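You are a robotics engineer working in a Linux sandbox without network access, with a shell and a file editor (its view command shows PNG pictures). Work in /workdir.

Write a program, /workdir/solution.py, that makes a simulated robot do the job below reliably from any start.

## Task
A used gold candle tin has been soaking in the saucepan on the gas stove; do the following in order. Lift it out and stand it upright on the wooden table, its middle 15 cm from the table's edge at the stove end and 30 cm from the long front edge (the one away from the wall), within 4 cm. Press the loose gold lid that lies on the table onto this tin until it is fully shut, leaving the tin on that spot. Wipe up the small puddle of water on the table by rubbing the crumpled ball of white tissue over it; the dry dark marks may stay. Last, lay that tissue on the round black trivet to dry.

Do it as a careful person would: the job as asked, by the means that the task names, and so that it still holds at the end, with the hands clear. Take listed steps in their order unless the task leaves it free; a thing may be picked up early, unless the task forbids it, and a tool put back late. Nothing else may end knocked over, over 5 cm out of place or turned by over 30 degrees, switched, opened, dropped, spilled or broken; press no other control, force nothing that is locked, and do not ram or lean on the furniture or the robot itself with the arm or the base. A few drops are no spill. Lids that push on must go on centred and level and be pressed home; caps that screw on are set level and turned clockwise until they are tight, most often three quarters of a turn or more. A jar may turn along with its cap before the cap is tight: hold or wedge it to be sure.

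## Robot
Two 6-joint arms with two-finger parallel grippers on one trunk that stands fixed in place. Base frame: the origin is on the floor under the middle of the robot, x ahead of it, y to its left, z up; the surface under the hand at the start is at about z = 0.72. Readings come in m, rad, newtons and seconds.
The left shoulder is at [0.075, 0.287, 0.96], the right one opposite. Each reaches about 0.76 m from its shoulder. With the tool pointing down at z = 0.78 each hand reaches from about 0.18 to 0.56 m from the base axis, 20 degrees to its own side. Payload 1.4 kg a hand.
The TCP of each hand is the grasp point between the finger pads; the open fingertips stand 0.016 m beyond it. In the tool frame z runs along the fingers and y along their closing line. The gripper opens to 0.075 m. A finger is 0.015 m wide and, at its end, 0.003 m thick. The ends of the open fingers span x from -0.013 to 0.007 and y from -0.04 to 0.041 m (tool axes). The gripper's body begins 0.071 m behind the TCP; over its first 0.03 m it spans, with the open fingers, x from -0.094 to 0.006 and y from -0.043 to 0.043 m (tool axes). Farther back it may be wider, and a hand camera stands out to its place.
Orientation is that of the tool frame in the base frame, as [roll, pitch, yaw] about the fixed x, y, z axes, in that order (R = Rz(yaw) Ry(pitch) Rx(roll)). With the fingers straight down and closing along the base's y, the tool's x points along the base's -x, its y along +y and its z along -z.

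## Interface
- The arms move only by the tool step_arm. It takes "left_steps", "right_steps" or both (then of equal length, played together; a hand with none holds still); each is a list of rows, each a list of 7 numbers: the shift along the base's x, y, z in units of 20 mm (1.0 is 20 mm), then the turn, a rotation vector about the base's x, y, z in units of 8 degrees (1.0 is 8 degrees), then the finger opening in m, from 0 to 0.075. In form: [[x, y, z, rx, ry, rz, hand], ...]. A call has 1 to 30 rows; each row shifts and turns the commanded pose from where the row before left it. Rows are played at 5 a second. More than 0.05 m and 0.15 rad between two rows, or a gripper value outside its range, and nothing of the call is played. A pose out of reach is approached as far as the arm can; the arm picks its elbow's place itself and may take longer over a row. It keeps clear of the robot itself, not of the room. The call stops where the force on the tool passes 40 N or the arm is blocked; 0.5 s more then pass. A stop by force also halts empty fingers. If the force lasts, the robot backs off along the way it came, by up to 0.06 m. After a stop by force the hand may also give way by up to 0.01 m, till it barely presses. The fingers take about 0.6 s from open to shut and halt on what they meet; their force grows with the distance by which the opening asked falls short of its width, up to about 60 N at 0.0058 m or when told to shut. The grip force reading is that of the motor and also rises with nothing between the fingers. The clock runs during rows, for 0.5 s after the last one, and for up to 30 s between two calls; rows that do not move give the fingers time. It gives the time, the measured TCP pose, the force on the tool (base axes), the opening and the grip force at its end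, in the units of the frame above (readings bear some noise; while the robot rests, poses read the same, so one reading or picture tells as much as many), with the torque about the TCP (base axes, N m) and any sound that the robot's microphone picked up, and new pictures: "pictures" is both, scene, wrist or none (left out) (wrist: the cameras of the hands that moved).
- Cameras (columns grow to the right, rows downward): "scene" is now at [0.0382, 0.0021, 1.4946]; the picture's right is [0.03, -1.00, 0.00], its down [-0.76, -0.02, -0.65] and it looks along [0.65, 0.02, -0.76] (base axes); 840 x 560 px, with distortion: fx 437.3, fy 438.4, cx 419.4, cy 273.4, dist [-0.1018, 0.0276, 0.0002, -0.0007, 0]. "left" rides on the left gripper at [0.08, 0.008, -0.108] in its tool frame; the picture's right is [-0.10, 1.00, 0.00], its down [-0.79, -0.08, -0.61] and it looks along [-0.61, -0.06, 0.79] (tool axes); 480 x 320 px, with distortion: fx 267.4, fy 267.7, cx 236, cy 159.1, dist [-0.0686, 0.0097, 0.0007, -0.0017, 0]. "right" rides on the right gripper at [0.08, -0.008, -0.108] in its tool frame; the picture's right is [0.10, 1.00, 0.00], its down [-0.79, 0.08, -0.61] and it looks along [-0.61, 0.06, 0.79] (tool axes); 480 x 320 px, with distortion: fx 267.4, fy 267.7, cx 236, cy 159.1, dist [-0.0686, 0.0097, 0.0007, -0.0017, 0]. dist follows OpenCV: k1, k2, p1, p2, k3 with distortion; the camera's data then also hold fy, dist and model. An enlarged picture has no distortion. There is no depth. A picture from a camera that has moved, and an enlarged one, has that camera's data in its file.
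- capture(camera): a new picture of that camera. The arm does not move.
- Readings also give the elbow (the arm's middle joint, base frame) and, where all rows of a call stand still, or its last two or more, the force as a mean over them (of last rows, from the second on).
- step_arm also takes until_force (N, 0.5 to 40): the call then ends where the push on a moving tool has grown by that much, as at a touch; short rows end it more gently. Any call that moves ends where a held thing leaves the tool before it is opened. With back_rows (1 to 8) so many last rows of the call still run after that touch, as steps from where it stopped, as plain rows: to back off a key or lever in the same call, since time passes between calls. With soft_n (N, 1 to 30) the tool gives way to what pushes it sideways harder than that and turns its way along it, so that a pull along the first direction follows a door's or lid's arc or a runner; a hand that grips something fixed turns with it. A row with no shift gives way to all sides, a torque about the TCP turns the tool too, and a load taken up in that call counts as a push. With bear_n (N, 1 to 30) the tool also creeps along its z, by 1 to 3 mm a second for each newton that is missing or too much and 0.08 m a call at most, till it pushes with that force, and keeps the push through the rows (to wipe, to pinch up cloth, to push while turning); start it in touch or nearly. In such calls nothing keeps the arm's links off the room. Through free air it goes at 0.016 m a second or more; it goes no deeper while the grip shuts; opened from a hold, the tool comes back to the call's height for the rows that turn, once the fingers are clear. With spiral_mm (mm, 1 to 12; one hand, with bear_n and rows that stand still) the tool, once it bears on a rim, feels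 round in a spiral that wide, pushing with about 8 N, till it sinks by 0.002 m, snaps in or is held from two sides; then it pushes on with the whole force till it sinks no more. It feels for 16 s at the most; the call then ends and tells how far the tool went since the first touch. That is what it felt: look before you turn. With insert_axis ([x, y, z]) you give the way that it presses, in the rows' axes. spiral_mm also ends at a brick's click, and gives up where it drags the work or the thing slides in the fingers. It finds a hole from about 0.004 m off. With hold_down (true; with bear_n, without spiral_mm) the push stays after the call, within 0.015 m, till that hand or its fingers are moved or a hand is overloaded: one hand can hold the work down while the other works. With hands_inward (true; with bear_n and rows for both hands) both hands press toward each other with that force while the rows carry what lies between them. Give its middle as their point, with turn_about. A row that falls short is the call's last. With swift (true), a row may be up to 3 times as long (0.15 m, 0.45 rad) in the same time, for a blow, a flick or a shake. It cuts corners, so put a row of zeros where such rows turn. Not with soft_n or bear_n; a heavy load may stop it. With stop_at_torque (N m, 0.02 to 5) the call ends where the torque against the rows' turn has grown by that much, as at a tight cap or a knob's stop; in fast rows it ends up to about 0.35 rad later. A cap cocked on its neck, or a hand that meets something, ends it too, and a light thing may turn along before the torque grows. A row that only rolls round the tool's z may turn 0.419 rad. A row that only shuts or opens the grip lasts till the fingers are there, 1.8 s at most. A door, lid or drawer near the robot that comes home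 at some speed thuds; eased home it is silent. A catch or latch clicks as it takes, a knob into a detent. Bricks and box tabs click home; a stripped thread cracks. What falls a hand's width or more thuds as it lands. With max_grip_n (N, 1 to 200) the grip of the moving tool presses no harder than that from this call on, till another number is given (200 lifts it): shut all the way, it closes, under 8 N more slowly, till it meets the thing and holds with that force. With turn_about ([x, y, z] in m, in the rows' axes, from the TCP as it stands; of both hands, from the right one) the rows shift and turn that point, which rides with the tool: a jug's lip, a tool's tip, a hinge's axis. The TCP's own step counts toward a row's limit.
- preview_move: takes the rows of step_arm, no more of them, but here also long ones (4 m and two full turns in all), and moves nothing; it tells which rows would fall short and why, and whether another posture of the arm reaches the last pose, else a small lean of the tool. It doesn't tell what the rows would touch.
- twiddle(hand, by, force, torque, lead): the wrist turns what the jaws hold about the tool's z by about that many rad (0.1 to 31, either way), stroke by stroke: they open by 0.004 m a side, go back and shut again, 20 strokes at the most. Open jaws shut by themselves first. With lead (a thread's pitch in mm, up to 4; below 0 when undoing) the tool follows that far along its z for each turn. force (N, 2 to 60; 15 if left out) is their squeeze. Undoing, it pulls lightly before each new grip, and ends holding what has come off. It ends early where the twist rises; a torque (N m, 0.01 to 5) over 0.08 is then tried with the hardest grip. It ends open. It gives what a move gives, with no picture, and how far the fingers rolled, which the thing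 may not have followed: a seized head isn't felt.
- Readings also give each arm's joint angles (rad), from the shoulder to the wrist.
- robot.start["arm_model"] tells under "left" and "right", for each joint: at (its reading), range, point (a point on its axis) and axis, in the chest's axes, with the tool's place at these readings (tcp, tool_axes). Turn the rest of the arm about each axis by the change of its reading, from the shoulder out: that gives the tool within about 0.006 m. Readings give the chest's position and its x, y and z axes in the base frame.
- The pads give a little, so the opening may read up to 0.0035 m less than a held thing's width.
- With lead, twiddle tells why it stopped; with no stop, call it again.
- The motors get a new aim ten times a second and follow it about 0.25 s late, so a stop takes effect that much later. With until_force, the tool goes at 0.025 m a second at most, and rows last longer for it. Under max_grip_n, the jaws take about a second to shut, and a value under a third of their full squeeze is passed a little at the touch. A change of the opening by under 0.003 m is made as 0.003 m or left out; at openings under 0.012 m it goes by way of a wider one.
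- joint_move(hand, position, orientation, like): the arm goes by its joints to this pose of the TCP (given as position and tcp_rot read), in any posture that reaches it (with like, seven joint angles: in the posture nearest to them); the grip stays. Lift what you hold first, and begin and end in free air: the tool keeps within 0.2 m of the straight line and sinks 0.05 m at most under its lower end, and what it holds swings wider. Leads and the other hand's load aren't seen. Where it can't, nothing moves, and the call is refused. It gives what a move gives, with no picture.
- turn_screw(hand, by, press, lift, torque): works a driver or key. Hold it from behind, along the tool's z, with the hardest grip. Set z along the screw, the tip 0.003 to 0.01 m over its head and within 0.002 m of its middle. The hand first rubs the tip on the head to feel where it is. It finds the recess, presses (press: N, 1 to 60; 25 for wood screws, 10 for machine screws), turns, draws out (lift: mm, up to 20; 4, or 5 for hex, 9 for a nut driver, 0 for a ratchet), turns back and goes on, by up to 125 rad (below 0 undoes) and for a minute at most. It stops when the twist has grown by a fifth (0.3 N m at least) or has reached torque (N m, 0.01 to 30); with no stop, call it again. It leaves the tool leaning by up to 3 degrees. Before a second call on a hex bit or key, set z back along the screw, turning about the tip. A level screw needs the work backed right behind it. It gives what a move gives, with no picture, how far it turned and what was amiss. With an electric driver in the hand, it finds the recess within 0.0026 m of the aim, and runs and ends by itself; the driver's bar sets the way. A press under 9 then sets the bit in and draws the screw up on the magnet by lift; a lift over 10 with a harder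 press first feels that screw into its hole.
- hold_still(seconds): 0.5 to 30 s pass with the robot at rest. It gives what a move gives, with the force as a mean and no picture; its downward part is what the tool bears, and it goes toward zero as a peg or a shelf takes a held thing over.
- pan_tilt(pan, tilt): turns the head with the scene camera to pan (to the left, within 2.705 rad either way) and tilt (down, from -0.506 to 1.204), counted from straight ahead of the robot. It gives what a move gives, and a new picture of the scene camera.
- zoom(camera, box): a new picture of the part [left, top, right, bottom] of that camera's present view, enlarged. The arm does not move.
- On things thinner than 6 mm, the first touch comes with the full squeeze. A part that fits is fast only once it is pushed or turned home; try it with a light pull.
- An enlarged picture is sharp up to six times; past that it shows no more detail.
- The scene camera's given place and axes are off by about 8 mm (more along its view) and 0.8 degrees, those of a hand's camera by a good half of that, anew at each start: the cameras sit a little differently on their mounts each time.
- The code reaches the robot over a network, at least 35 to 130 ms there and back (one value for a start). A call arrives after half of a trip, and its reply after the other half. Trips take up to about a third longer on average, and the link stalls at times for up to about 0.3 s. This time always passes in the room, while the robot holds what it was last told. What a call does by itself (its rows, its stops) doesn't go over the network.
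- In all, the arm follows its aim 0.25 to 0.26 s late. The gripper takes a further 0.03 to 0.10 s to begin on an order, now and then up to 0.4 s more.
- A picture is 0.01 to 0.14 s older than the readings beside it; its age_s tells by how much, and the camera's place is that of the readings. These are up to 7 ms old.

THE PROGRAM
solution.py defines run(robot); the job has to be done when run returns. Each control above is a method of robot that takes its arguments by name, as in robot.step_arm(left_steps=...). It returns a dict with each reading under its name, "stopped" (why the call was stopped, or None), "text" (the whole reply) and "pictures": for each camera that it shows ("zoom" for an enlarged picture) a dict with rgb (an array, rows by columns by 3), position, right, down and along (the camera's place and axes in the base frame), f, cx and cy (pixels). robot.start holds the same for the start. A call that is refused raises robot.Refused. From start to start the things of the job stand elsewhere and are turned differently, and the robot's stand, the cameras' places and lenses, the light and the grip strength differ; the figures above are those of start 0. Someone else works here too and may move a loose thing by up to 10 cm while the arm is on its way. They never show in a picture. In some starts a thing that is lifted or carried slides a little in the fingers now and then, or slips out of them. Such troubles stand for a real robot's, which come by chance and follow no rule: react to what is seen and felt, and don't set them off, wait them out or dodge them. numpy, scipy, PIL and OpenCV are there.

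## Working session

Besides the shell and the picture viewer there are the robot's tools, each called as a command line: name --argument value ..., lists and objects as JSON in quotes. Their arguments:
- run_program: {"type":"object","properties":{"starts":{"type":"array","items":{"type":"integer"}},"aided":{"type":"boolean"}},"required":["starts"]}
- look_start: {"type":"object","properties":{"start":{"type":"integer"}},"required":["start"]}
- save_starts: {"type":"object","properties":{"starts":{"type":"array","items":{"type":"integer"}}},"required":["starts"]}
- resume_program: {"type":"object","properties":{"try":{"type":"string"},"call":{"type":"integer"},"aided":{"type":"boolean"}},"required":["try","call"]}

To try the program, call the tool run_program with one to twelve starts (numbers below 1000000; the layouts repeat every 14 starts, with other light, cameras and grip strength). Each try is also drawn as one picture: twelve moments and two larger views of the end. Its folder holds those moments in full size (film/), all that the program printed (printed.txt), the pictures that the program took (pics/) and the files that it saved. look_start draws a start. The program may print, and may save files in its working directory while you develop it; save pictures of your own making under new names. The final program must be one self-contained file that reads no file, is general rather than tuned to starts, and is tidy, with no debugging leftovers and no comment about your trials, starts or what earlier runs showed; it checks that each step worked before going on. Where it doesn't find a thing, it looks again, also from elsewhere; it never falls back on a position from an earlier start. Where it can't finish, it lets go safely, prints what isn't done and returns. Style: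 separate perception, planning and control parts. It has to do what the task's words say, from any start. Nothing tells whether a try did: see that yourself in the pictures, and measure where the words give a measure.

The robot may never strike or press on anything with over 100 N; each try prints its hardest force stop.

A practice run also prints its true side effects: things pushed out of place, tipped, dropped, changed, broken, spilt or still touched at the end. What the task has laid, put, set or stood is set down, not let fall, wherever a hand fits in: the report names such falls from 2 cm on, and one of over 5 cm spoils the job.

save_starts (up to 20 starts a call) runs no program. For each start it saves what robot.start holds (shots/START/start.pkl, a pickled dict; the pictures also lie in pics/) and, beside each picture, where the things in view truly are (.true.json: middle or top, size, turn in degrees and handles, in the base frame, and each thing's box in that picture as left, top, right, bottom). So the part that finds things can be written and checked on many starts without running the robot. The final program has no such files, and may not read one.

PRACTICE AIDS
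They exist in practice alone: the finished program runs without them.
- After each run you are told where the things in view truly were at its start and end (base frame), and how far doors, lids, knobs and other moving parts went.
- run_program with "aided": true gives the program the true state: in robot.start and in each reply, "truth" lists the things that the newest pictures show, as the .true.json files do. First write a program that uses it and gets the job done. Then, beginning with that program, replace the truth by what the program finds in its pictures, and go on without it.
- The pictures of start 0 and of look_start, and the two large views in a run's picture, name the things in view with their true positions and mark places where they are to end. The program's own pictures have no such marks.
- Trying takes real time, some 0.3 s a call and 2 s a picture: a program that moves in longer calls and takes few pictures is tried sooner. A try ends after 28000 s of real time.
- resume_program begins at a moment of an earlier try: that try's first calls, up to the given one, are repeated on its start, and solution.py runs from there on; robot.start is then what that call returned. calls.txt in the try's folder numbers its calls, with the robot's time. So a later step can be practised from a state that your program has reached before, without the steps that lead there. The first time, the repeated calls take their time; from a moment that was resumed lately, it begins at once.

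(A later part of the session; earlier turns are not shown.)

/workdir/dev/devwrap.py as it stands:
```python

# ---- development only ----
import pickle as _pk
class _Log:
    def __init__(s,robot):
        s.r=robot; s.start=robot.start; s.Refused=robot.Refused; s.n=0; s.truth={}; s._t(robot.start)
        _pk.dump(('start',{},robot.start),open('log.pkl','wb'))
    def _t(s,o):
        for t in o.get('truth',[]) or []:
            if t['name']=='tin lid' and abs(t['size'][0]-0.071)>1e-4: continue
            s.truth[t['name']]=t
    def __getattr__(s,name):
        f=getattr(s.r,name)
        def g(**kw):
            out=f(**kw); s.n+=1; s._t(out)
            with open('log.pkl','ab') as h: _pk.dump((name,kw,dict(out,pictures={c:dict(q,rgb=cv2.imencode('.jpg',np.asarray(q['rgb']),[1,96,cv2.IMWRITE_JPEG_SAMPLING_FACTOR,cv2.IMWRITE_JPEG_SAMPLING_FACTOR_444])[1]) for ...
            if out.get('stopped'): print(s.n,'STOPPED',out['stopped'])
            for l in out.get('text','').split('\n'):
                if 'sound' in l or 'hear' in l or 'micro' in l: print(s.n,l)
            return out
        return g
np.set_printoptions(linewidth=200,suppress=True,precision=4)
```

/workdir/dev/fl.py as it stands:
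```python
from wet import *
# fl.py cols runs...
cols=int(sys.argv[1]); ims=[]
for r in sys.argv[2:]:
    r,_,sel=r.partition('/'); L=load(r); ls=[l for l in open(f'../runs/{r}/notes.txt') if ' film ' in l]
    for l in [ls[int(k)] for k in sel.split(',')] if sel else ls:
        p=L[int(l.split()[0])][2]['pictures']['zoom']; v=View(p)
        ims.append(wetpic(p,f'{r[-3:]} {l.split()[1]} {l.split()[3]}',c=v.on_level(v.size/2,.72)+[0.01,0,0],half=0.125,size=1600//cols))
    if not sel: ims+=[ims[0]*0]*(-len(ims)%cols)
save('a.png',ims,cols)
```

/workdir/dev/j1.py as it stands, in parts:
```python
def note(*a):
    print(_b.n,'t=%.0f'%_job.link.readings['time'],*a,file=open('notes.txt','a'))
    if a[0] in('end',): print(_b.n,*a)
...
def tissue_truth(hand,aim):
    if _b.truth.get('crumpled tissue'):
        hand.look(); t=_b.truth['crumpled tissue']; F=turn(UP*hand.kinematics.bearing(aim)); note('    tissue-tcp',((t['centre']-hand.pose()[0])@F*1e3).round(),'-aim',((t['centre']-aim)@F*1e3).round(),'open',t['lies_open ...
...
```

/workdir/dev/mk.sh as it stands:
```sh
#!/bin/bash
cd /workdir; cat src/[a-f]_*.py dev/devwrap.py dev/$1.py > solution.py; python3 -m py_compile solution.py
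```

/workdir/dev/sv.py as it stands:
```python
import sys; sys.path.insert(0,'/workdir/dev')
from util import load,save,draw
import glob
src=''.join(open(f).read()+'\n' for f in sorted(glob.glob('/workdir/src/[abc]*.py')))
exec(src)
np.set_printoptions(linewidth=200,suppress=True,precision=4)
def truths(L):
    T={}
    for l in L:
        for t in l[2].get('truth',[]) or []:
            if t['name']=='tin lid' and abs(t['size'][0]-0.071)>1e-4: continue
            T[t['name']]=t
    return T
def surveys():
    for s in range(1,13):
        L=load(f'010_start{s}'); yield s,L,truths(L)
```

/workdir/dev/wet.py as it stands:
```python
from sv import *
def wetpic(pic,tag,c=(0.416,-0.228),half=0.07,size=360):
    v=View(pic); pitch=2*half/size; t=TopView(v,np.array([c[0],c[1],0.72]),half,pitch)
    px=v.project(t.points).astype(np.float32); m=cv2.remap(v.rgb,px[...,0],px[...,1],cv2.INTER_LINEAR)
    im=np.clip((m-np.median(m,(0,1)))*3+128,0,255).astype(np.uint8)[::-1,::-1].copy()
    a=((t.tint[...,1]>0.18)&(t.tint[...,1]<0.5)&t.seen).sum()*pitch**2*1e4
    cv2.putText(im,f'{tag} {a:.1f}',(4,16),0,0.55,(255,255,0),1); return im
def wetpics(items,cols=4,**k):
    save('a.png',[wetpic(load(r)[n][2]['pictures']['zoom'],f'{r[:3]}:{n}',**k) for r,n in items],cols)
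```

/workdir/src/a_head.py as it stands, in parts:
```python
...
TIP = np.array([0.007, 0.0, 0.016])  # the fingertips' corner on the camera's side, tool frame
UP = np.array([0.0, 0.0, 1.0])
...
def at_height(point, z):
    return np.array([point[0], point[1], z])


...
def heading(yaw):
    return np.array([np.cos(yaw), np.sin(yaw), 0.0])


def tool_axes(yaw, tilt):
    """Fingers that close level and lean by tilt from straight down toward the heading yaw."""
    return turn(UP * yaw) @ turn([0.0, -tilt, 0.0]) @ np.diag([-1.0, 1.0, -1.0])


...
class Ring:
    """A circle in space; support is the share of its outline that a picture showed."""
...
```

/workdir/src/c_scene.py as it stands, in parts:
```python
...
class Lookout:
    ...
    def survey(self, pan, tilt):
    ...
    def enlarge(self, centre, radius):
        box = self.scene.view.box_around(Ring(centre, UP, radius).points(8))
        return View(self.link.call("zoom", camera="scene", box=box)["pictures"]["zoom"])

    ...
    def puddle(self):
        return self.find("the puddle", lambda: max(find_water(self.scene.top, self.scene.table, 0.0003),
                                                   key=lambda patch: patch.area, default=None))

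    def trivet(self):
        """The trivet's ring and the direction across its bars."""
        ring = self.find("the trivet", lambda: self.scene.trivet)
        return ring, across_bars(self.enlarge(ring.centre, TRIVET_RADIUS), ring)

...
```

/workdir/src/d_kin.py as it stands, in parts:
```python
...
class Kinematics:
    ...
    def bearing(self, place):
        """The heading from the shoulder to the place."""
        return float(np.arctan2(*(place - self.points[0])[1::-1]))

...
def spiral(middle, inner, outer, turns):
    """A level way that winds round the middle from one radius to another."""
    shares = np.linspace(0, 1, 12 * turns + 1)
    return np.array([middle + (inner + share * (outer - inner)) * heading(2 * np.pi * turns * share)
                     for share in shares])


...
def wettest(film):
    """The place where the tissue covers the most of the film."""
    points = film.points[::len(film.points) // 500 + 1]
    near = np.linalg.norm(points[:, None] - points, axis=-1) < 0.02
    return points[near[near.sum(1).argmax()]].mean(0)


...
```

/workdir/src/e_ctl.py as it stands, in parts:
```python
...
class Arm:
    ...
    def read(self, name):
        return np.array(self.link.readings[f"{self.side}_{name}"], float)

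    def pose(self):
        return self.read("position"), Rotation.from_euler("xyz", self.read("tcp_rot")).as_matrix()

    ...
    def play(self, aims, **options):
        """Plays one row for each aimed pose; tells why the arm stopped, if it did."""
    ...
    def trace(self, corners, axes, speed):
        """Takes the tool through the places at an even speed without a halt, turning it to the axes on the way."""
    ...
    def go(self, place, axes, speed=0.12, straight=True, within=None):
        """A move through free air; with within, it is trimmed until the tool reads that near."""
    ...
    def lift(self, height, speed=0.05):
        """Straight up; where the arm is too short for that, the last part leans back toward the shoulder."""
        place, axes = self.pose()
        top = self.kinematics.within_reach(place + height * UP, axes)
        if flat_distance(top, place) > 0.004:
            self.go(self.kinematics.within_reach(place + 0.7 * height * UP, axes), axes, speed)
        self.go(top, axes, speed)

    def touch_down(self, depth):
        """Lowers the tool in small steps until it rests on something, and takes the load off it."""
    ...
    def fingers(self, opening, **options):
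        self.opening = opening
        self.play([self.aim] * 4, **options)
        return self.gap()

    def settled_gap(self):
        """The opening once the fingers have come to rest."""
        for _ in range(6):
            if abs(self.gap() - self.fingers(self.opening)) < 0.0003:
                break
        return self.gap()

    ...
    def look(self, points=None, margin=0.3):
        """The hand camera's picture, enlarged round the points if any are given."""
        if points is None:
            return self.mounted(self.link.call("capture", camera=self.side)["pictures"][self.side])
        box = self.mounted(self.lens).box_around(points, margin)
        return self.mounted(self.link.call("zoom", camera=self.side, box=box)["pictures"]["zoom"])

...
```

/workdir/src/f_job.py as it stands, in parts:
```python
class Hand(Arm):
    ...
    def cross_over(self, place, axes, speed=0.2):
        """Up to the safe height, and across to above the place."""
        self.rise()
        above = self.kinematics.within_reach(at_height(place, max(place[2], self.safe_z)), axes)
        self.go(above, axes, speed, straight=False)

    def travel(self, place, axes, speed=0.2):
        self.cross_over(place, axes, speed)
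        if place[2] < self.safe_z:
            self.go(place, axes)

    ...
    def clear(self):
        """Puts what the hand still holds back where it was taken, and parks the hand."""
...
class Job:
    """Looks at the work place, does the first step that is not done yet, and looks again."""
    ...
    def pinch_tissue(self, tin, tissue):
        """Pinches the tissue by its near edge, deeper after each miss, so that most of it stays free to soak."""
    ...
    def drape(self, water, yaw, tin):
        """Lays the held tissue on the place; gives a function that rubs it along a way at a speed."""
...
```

View /workdir/dev/a.png

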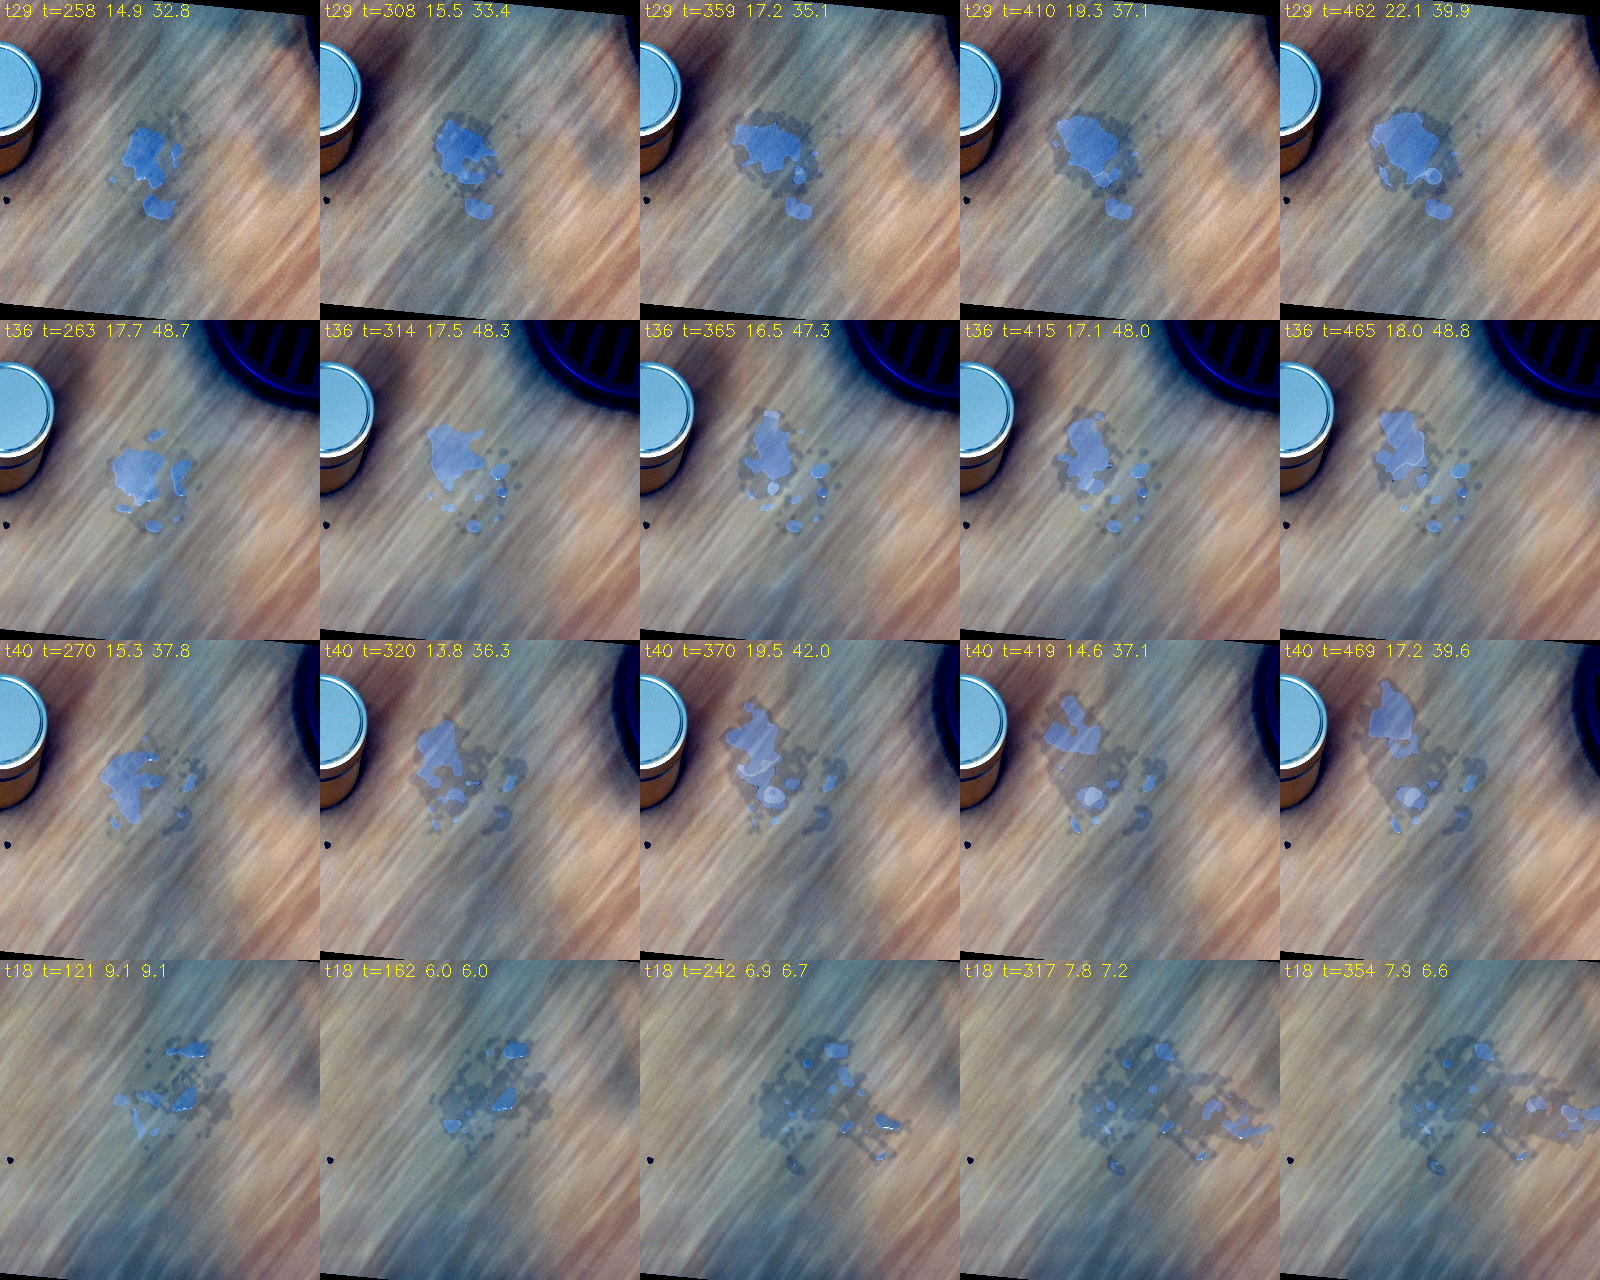

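```bash
cd /workdir; cat > dev/k1.py <<'E'
exec(open('/workdir/dev/j1.py').read())
import os
def run(robot):
    global _b,_job
    _b=_Log(robot); job=_job=Job(_b); start=int(os.getcwd().split('start')[-1]); r=np.radians
    hand=job.right; job.left.clear(); hand.clear(); lo=job.lookout; lo.survey(*lo.HEAD_POSES[0])
    tissue=lo.tissue(lo.scene.table.spot); job.trivet,_=lo.trivet(); job.puddle=lo.puddle(); W=job.puddle.centre
    hand.offset=at_height(np.array(_b.truth['crumpled tissue']['centre'])-tissue.centre,-0.006)
    tin=Ring(np.array([0.6,0.1,0.77]),UP,0.03)
    job.pinch_tissue(tin,tissue)
    yaw=hand.kinematics.bearing(W); H=heading(yaw); S=heading(yaw+np.pi/2); axes=tool_axes(yaw,r(12)); T=axes@TIP
    def film(tag):
        hand.cross_over(W+0.2*heading(yaw-1.1),axes); lo.enlarge(hand.pose()[0]-hand.offset-0.04*UP,0.06); hand.look(); f=lo.film(W,tin); note('film',tag,round(f.area*1e4,1)); return f
    def truth(): hand.look(); return np.array(_b.truth['crumpled tissue']['centre'])
    def lay(C,D):
        P=C+hand.offset-0.03*D-T
        hand.travel(P+0.07*UP+0.045*D,axes); hand.go(P+0.003*UP,axes,0.04); tissue_truth(hand,C+hand.offset); return P
    film('dry')
    rub=job.drape(W,yaw,tin); rub(spiral(W,0.004,0.016,5),0.012)
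    f=film('soak')
    if start==32:
        for tag,D in (('flip',-H),('left',S),('right',-S)):
            P=lay(wettest(f),D); hand.trace(spiral(P,0.004,0.014,3)+0.001*UP,axes,0.012); f=film(tag)
        C=wettest(f); P=lay(C,H); hand.fingers(0.04); hand.lift(0.04); hand.fingers(0.06); c=truth(); note('corners',np.array(_b.truth['crumpled tissue']['own_corners'])-c)
        G=at_height(c,0.72+hand.offset[2])+0.024*H-T
        hand.go(G+0.04*UP,axes); hand.go(G+0.004*UP,axes,0.04); hand.touch_down(0.03); note('gap',hand.fingers(0.0,max_grip_n=15),hand.settled_gap()); f=film('regrip')
        P=lay(wettest(f),H); hand.trace(spiral(P,0.004,0.014,3)+0.001*UP,axes,0.012); f=film('other')
    else:
        for k,(push,v) in enumerate(((3,0.015),(8,0.04))):
            C=wettest(f); P=lay(C,H); hand.fingers(0.03); hand.lift(0.03); hand.fingers(0.016); c=truth()
            ax=tool_axes(yaw,r(3)); G=at_height(c,0.72+hand.offset[2])-ax@[0,0,0.016]
            hand.go(G+0.025*UP,ax); hand.go(G+0.004*UP,ax,0.03)
            pts=spiral(G*0,0.0,0.018,3); L=np.r_[0,np.cumsum(np.linalg.norm(np.diff(pts,axis=0),axis=1))]
            pts=np.stack([np.interp(np.arange(0,L[-1],0.2*v),L,q) for q in pts.T],-1); a0=hand.aim[0]
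            note('bear',hand.play([hand.aim]*5+[(a0+p,hand.aim[1]) for p in pts],bear_n=push),hand.pose()[0],hand.read('ft_force')); tissue_truth(hand,C+hand.offset)
            hand.lift(0.04); hand.lift(0.01); hand.fingers(0.06); c=truth(); G=at_height(c,0.72+hand.offset[2])-0.016*H-T
            hand.go(G+0.03*UP,axes,within=0.003); hand.go(G+0.004*UP,axes,0.04); hand.touch_down(0.03); note('gap',hand.fingers(0.0,max_grip_n=15),hand.settled_gap()); f=film(f'press{k}')
        P=lay(wettest(f),H); hand.trace(spiral(P,0.004,0.014,3)+0.001*UP,axes,0.012); f=film('after')
E
dev/mk.sh k1
```

```text
(no output)
```

run_program --starts '[32,18]' --aided true

```text
start 32: the program ran to its end; ended at 238 s after 120 calls; force stops 0; side effects: none; picture: runs/049_start32/film.png
truly, at the start (base frame, m): used tin middle [0.389, 0.233, 0.775], turned -45.0 degrees; table middle top [0.601, -0.177, 0.72], turned -45.0 degrees; crumpled tissue middle [0.658, -0.157, 0.729], its own corners [[0.613, -0.15, 0.726], [0.663, -0.19, 0.72], [0.699, -0.158, 0.72], [0.656, -0.124, 0.721]], 61% lying open; trivet top [0.6, -0.442, 0.738], turned -18.0 degrees; saucepan middle [0.431, 0.176, 0.785], turned -57.0 degrees; gas knob middle [0.272, 0.213, 0.644], turned to -0.0 degrees (shut 0.0, open -120.0); tin lid middle [0.58, -0.042, 0.726], turned -45.0 degrees
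truly, at the end (base frame, m): used tin middle [0.389, 0.233, 0.775], turned -45.0 degrees; table middle top [0.601, -0.177, 0.72], turned -45.0 degrees; crumpled tissue middle [0.44, -0.235, 0.729], its own corners [[0.416, -0.242, 0.736], [0.437, -0.219, 0.727], [0.451, -0.228, 0.737], [0.443, -0.253, 0.732]], 17% lying open; trivet top [0.6, -0.442, 0.738], turned -18.0 degrees; trivet middle [0.6, -0.442, 0.729], turned -18.0 degrees; tin lid middle [0.58, -0.042, 0.726], turned -45.0 degrees; saucepan middle [0.431, 0.176, 0.785], turned -57.0 degrees; scale power button middle [0.842, -0.195, 0.744], slid to -0.0 (shut 0.0, open 0.001); lighter middle [0.69, -0.062, 0.726], turned -15.0 degrees; scale tare button middle [0.855, -0.206, 0.744], slid to -0.0 (shut 0.0, open 0.001); paper tissue middle [0.921, -0.334, 0.72], its own corners [[0.86, -0.375, 0.72], [0.958, -0.396, 0.72], [0.981, -0.293, 0.72], [0.883, -0.271, 0.72]], 100% lying open; probe thermometer middle [0.847, -0.704, 0.728], turned -44.0 degrees; notebook cover middle [0.939, -0.39, 0.726], turned to -0.0 degrees (shut 0.0, open 178.0); notebook middle [0.939, -0.39, 0.723], turned -30.0 degrees; gas knob middle [0.272, 0.213, 0.644], turned to -0.0 degrees (shut 0.0, open -120.0); wooden stick middle [0.835, -0.08, 0.765], turned -63.0 degrees
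truly, parts that move: gas knob turns from 0 (shut) to -120 (open) degrees: -0 at the start, -0 to -0 on the way, -0 at the end; scale power button slides from 0 (shut) to 1 (open) mm: -0 at the start, -0 to -0 on the way, -0 at the end; scale tare button slides from 0 (shut) to 1 (open) mm: -0 at the start, -0 to -0 on the way, -0 at the end; notebook cover turns from 0 (shut) to 178 (open) degrees: -0 at the start, -0 to -0 on the way, -0 at the end

start 18: the program ran to its end; ended at 224 s after 125 calls; force stops 0; side effects: tissue wad is still touched; picture: runs/049_start18/film.png
truly, at the start (base frame, m): used tin middle [0.389, 0.234, 0.775], turned -45.0 degrees; table middle top [0.601, -0.177, 0.72], turned -45.0 degrees; crumpled tissue middle [0.658, -0.156, 0.729], its own corners [[0.613, -0.15, 0.726], [0.663, -0.19, 0.72], [0.699, -0.158, 0.72], [0.656, -0.124, 0.721]], 61% lying open; trivet top [0.601, -0.442, 0.738], turned -17.0 degrees; saucepan middle [0.431, 0.176, 0.785], turned -57.0 degrees; gas knob middle [0.272, 0.213, 0.644], turned to -0.0 degrees (shut 0.0, open -120.0); tin lid middle [0.58, -0.042, 0.726], turned -45.0 degrees; pen cap middle [0.623, 0.198, 0.724], turned -108.0 degrees; bottle cap middle [0.691, 0.158, 0.772], turned -37.0 degrees; tin lid middle [0.677, 0.226, 0.769], turned -47.0 degrees; tin lid middle [0.704, 0.104, 0.769], turned -51.0 degrees; fineliner pen middle [0.66, 0.188, 0.724], turned -108.0 degrees; oil bottle middle [0.691, 0.158, 0.749], turned -37.0 degrees; candle tin middle [0.677, 0.226, 0.747], turned -47.0 degrees; tin lid middle [0.701, 0.036, 0.751], turned -43.0 degrees; bottle cap middle [0.716, 0.165, 0.772], turned 75.0 degrees
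truly, at the end (base frame, m): used tin middle [0.389, 0.234, 0.775], turned -45.0 degrees; table middle top [0.601, -0.177, 0.72], turned -45.0 degrees; crumpled tissue middle [0.541, -0.362, 0.835], its own corners [[0.519, -0.362, 0.846], [0.54, -0.362, 0.831], [0.567, -0.37, 0.824], [0.547, -0.353, 0.832]], 13% lying open; trivet top [0.601, -0.442, 0.738], turned -17.0 degrees; trivet middle [0.601, -0.442, 0.729], turned -17.0 degrees; tin lid middle [0.58, -0.042, 0.726], turned -45.0 degrees; lighter middle [0.69, -0.062, 0.726], turned -15.0 degrees; scale power button middle [0.842, -0.195, 0.744], slid to -0.0 (shut 0.0, open 0.001); saucepan middle [0.431, 0.176, 0.785], turned -57.0 degrees; scale tare button middle [0.855, -0.205, 0.744], slid to -0.0 (shut 0.0, open 0.001); paper tissue middle [0.921, -0.334, 0.72], its own corners [[0.861, -0.374, 0.72], [0.958, -0.396, 0.72], [0.981, -0.293, 0.72], [0.883, -0.271, 0.72]], 100% lying open; wooden stick middle [0.835, -0.08, 0.765], turned -63.0 degrees; notebook cover middle [0.939, -0.389, 0.726], turned to -0.0 degrees (shut 0.0, open 178.0); plastic bowl middle [0.78, -0.033, 0.742], turned -45.0 degrees; notebook middle [0.939, -0.389, 0.723], turned -30.0 degrees; kitchen scale middle [0.87, -0.136, 0.741], turned -37.0 degrees
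truly, parts that move: gas knob turns from 0 (shut) to -120 (open) degrees: -0 at the start, -0 to -0 on the way, -0 at the end; scale power button slides from 0 (shut) to 1 (open) mm: -0 at the start, -0 to -0 on the way, -0 at the end; scale tare button slides from 0 (shut) to 1 (open) mm: -0 at the start, -0 to -0 on the way, -0 at the end; lighter button slides from 0 (shut) to 4 (open) mm: -0 at the start, -0 to -0 on the way, -0 at the end; notebook cover turns from 0 (shut) to 178 (open) degrees: -0 at the start, -0 to -0 on the way, -0 at the end
```

```bash
cd /workdir/dev; cat ../runs/049_start32/notes.txt ../runs/049_start18/notes.txt | grep -v -e seen -e plan | cut -c1-140; python3 t17.py 049_start32 049_start18; cp a.png b.png; python3 fl.py 5 049_start32/0,1,2,3,4,5,6 049_start18/0,1,2,3,4
```

```text
23 t=38   pinched [ 0.6266 -0.1598  0.7332] [ 1.2 -0.2 -8. ] 0.0011
29 t=44 film dry 13.0
39 t=57     tissue-tcp [37. 10. -5.] -aim [ 8. 10. 12.] open 0.39 z 0.7344 0.0011
39 t=57   rub [4. 0. 0.] [16. -0.  0.] lead [30. 15.  0.] offset [ 0.0129 -0.0004 -0.0027]
45 t=88     tissue-tcp [17. 24. -9.] -aim [-9.  8. 11.] open 0.39 z 0.7368 0.0011
50 t=92 film soak 15.0
54 t=99     tissue-tcp [-10.  -6.  -9.] -aim [25. -6. 13.] open 0.17 z 0.7386 0.0011
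62 t=120 film flip 18.7
66 t=128     tissue-tcp [10. 11. -9.] -aim [ 12. -18.  11.] open 0.18 z 0.7374 0.0011
74 t=149 film left 18.0
78 t=156     tissue-tcp [  6. -19.  -7.] -aim [10. 11. 13.] open 0.19 z 0.7367 0.0011
86 t=177 film right 20.2
90 t=184     tissue-tcp [ 25. -10.  -7.] -aim [-2. -9. 14.] open 0.12 z 0.7383 0.0011
94 t=189 corners [[-0.022  0.     0.007]
 [-0.015  0.007 -0.009]
 [ 0.005  0.011  0.007]
 [ 0.007 -0.003  0.014]]
103 t=205 gap 0.0 0.0
108 t=210 film regrip 14.7
112 t=216     tissue-tcp [-13. -17.  -8.] -aim [-39. -16.  14.] open 0.12 z 0.7389 0.0
120 t=237 film other 16.4
22 t=36   pinched [ 0.6344 -0.164   0.733 ] [ 6.2  3.2 -8.2] 0.001
28 t=42 film dry 12.7
38 t=55     tissue-tcp [ 34. -10.  -8.] -aim [  7. -11.   9.] open 0.48 z 0.735 0.001
38 t=55   rub [4. 0. 0.] [16. -0.  0.] lead [ 30. -19.   0.] offset [ 0.0204 -0.0153 -0.0021]
44 t=86     tissue-tcp [ 31.  -6. -11.] -aim [ 5. 11.  9.] open 0.41 z 0.738 0.001
49 t=90 film soak 11.8
53 t=97     tissue-tcp [30. -7. -8.] -aim [ 4. -7. 12.] open 0.29 z 0.7383 0.001
62 t=122 bear None [ 0.462  -0.2167  0.7363] [-4.1 -1.7  6.1]
63 t=122     tissue-tcp [  0.  -3. -11.] -aim [  9. -22.   7.] open 0.37 z 0.7363 0.0138
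76 t=144 gap 0.0028 0.0028
81 t=148 film press0 6.7
85 t=154     tissue-tcp [ 13.   1. -10.] -aim [-10.  -1.   9.] open 0.13 z 0.7369 0.0028
92 t=170 bear None [ 0.4711 -0.2179  0.7355] [-8.8 -1.9 11. ]
93 t=170     tissue-tcp [ -1.   0. -11.] -aim [-10.  -2.   7.] open 0.19 z 0.7355 0.0146
108 t=192 gap 0.0028 0.0028
113 t=196 film press1 6.3
117 t=203     tissue-tcp [ 7.  1. -9.] -aim [-15.  -0.   7.] open 0.13 z 0.7344 0.0028
125 t=224 film after 7.4
049_start32 [(5, 0.73, 214, 115, 3.96), (27, 0.8, 217, 113, 4.23), (48, 0.8, 183, 113, 2.87), (60, 0.8, 170, 113, 2.44), (72, 0.8, 173, 113, 2.54), (84, 0.8, 173, 113, 2.53), (108, 0.73, 166, 122, 1.98), (120, 0.73, 167, 122, 2.0)]
049_start18 [(5, 0.73, 222, 118, 4.06), (26, 0.82, 229, 117, 4.44), (47, 0.81, 181, 117, 2.63), (79, 0.83, 180, 117, 2.57)]
```

View /workdir/dev/a.png

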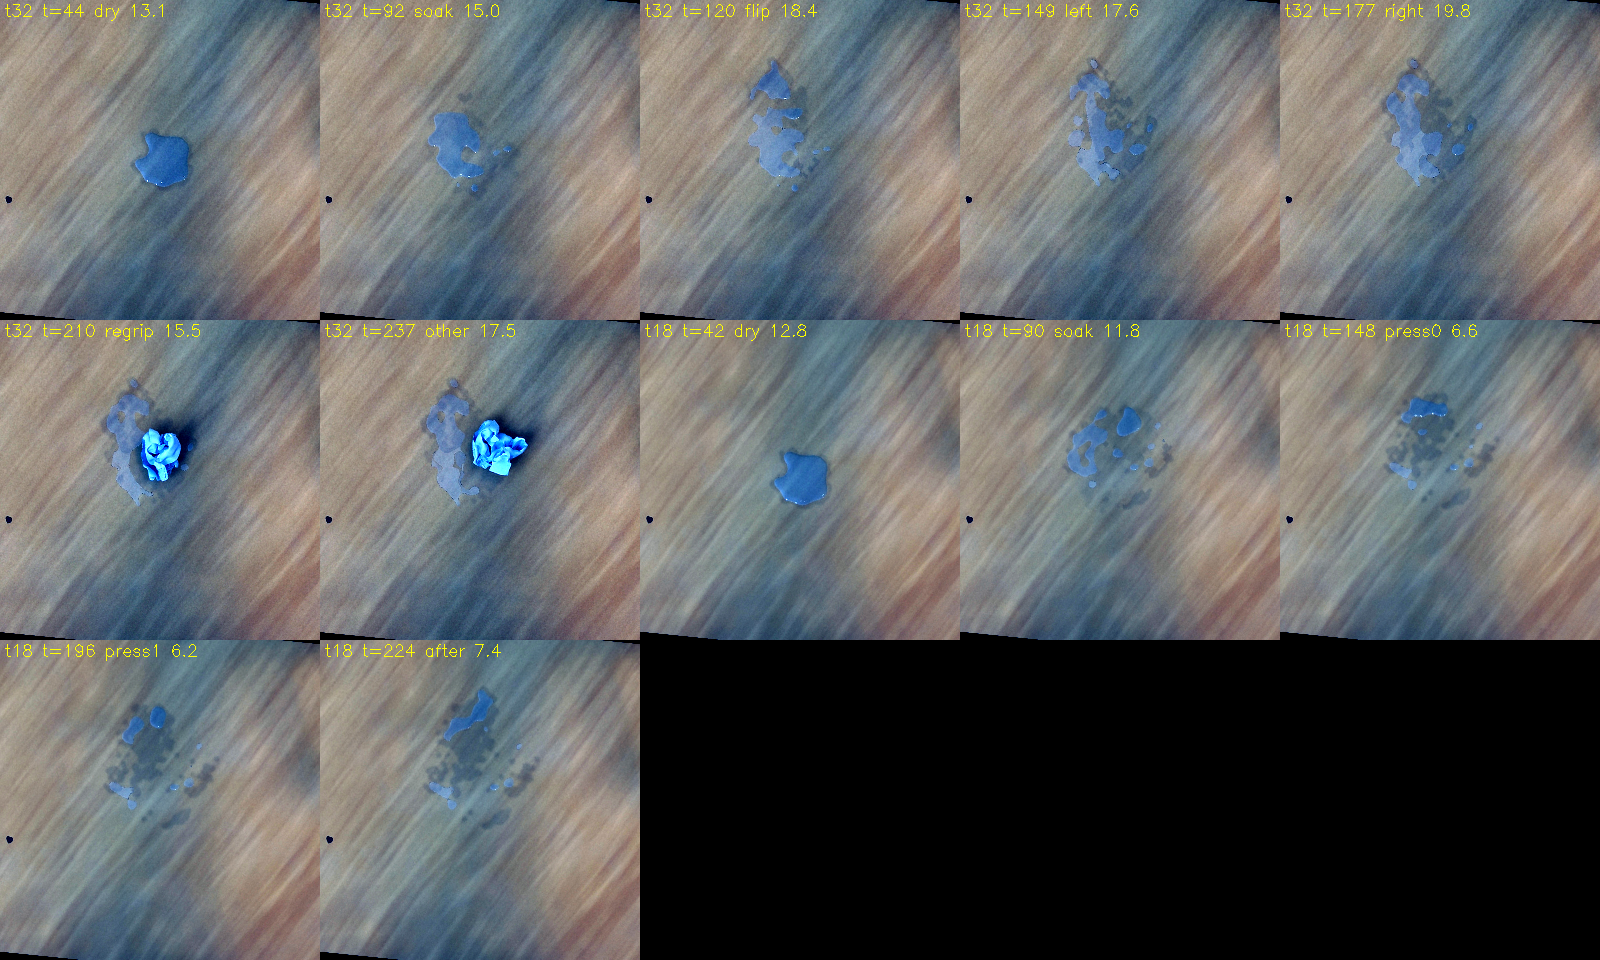

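```bash
cd /workdir/dev; python3 fl.py 4 036_start32/0,1,2 037_start32/1,2 038_start32/0,1,2,3,4,5 048_start85/5
```

```text
(no output)
```

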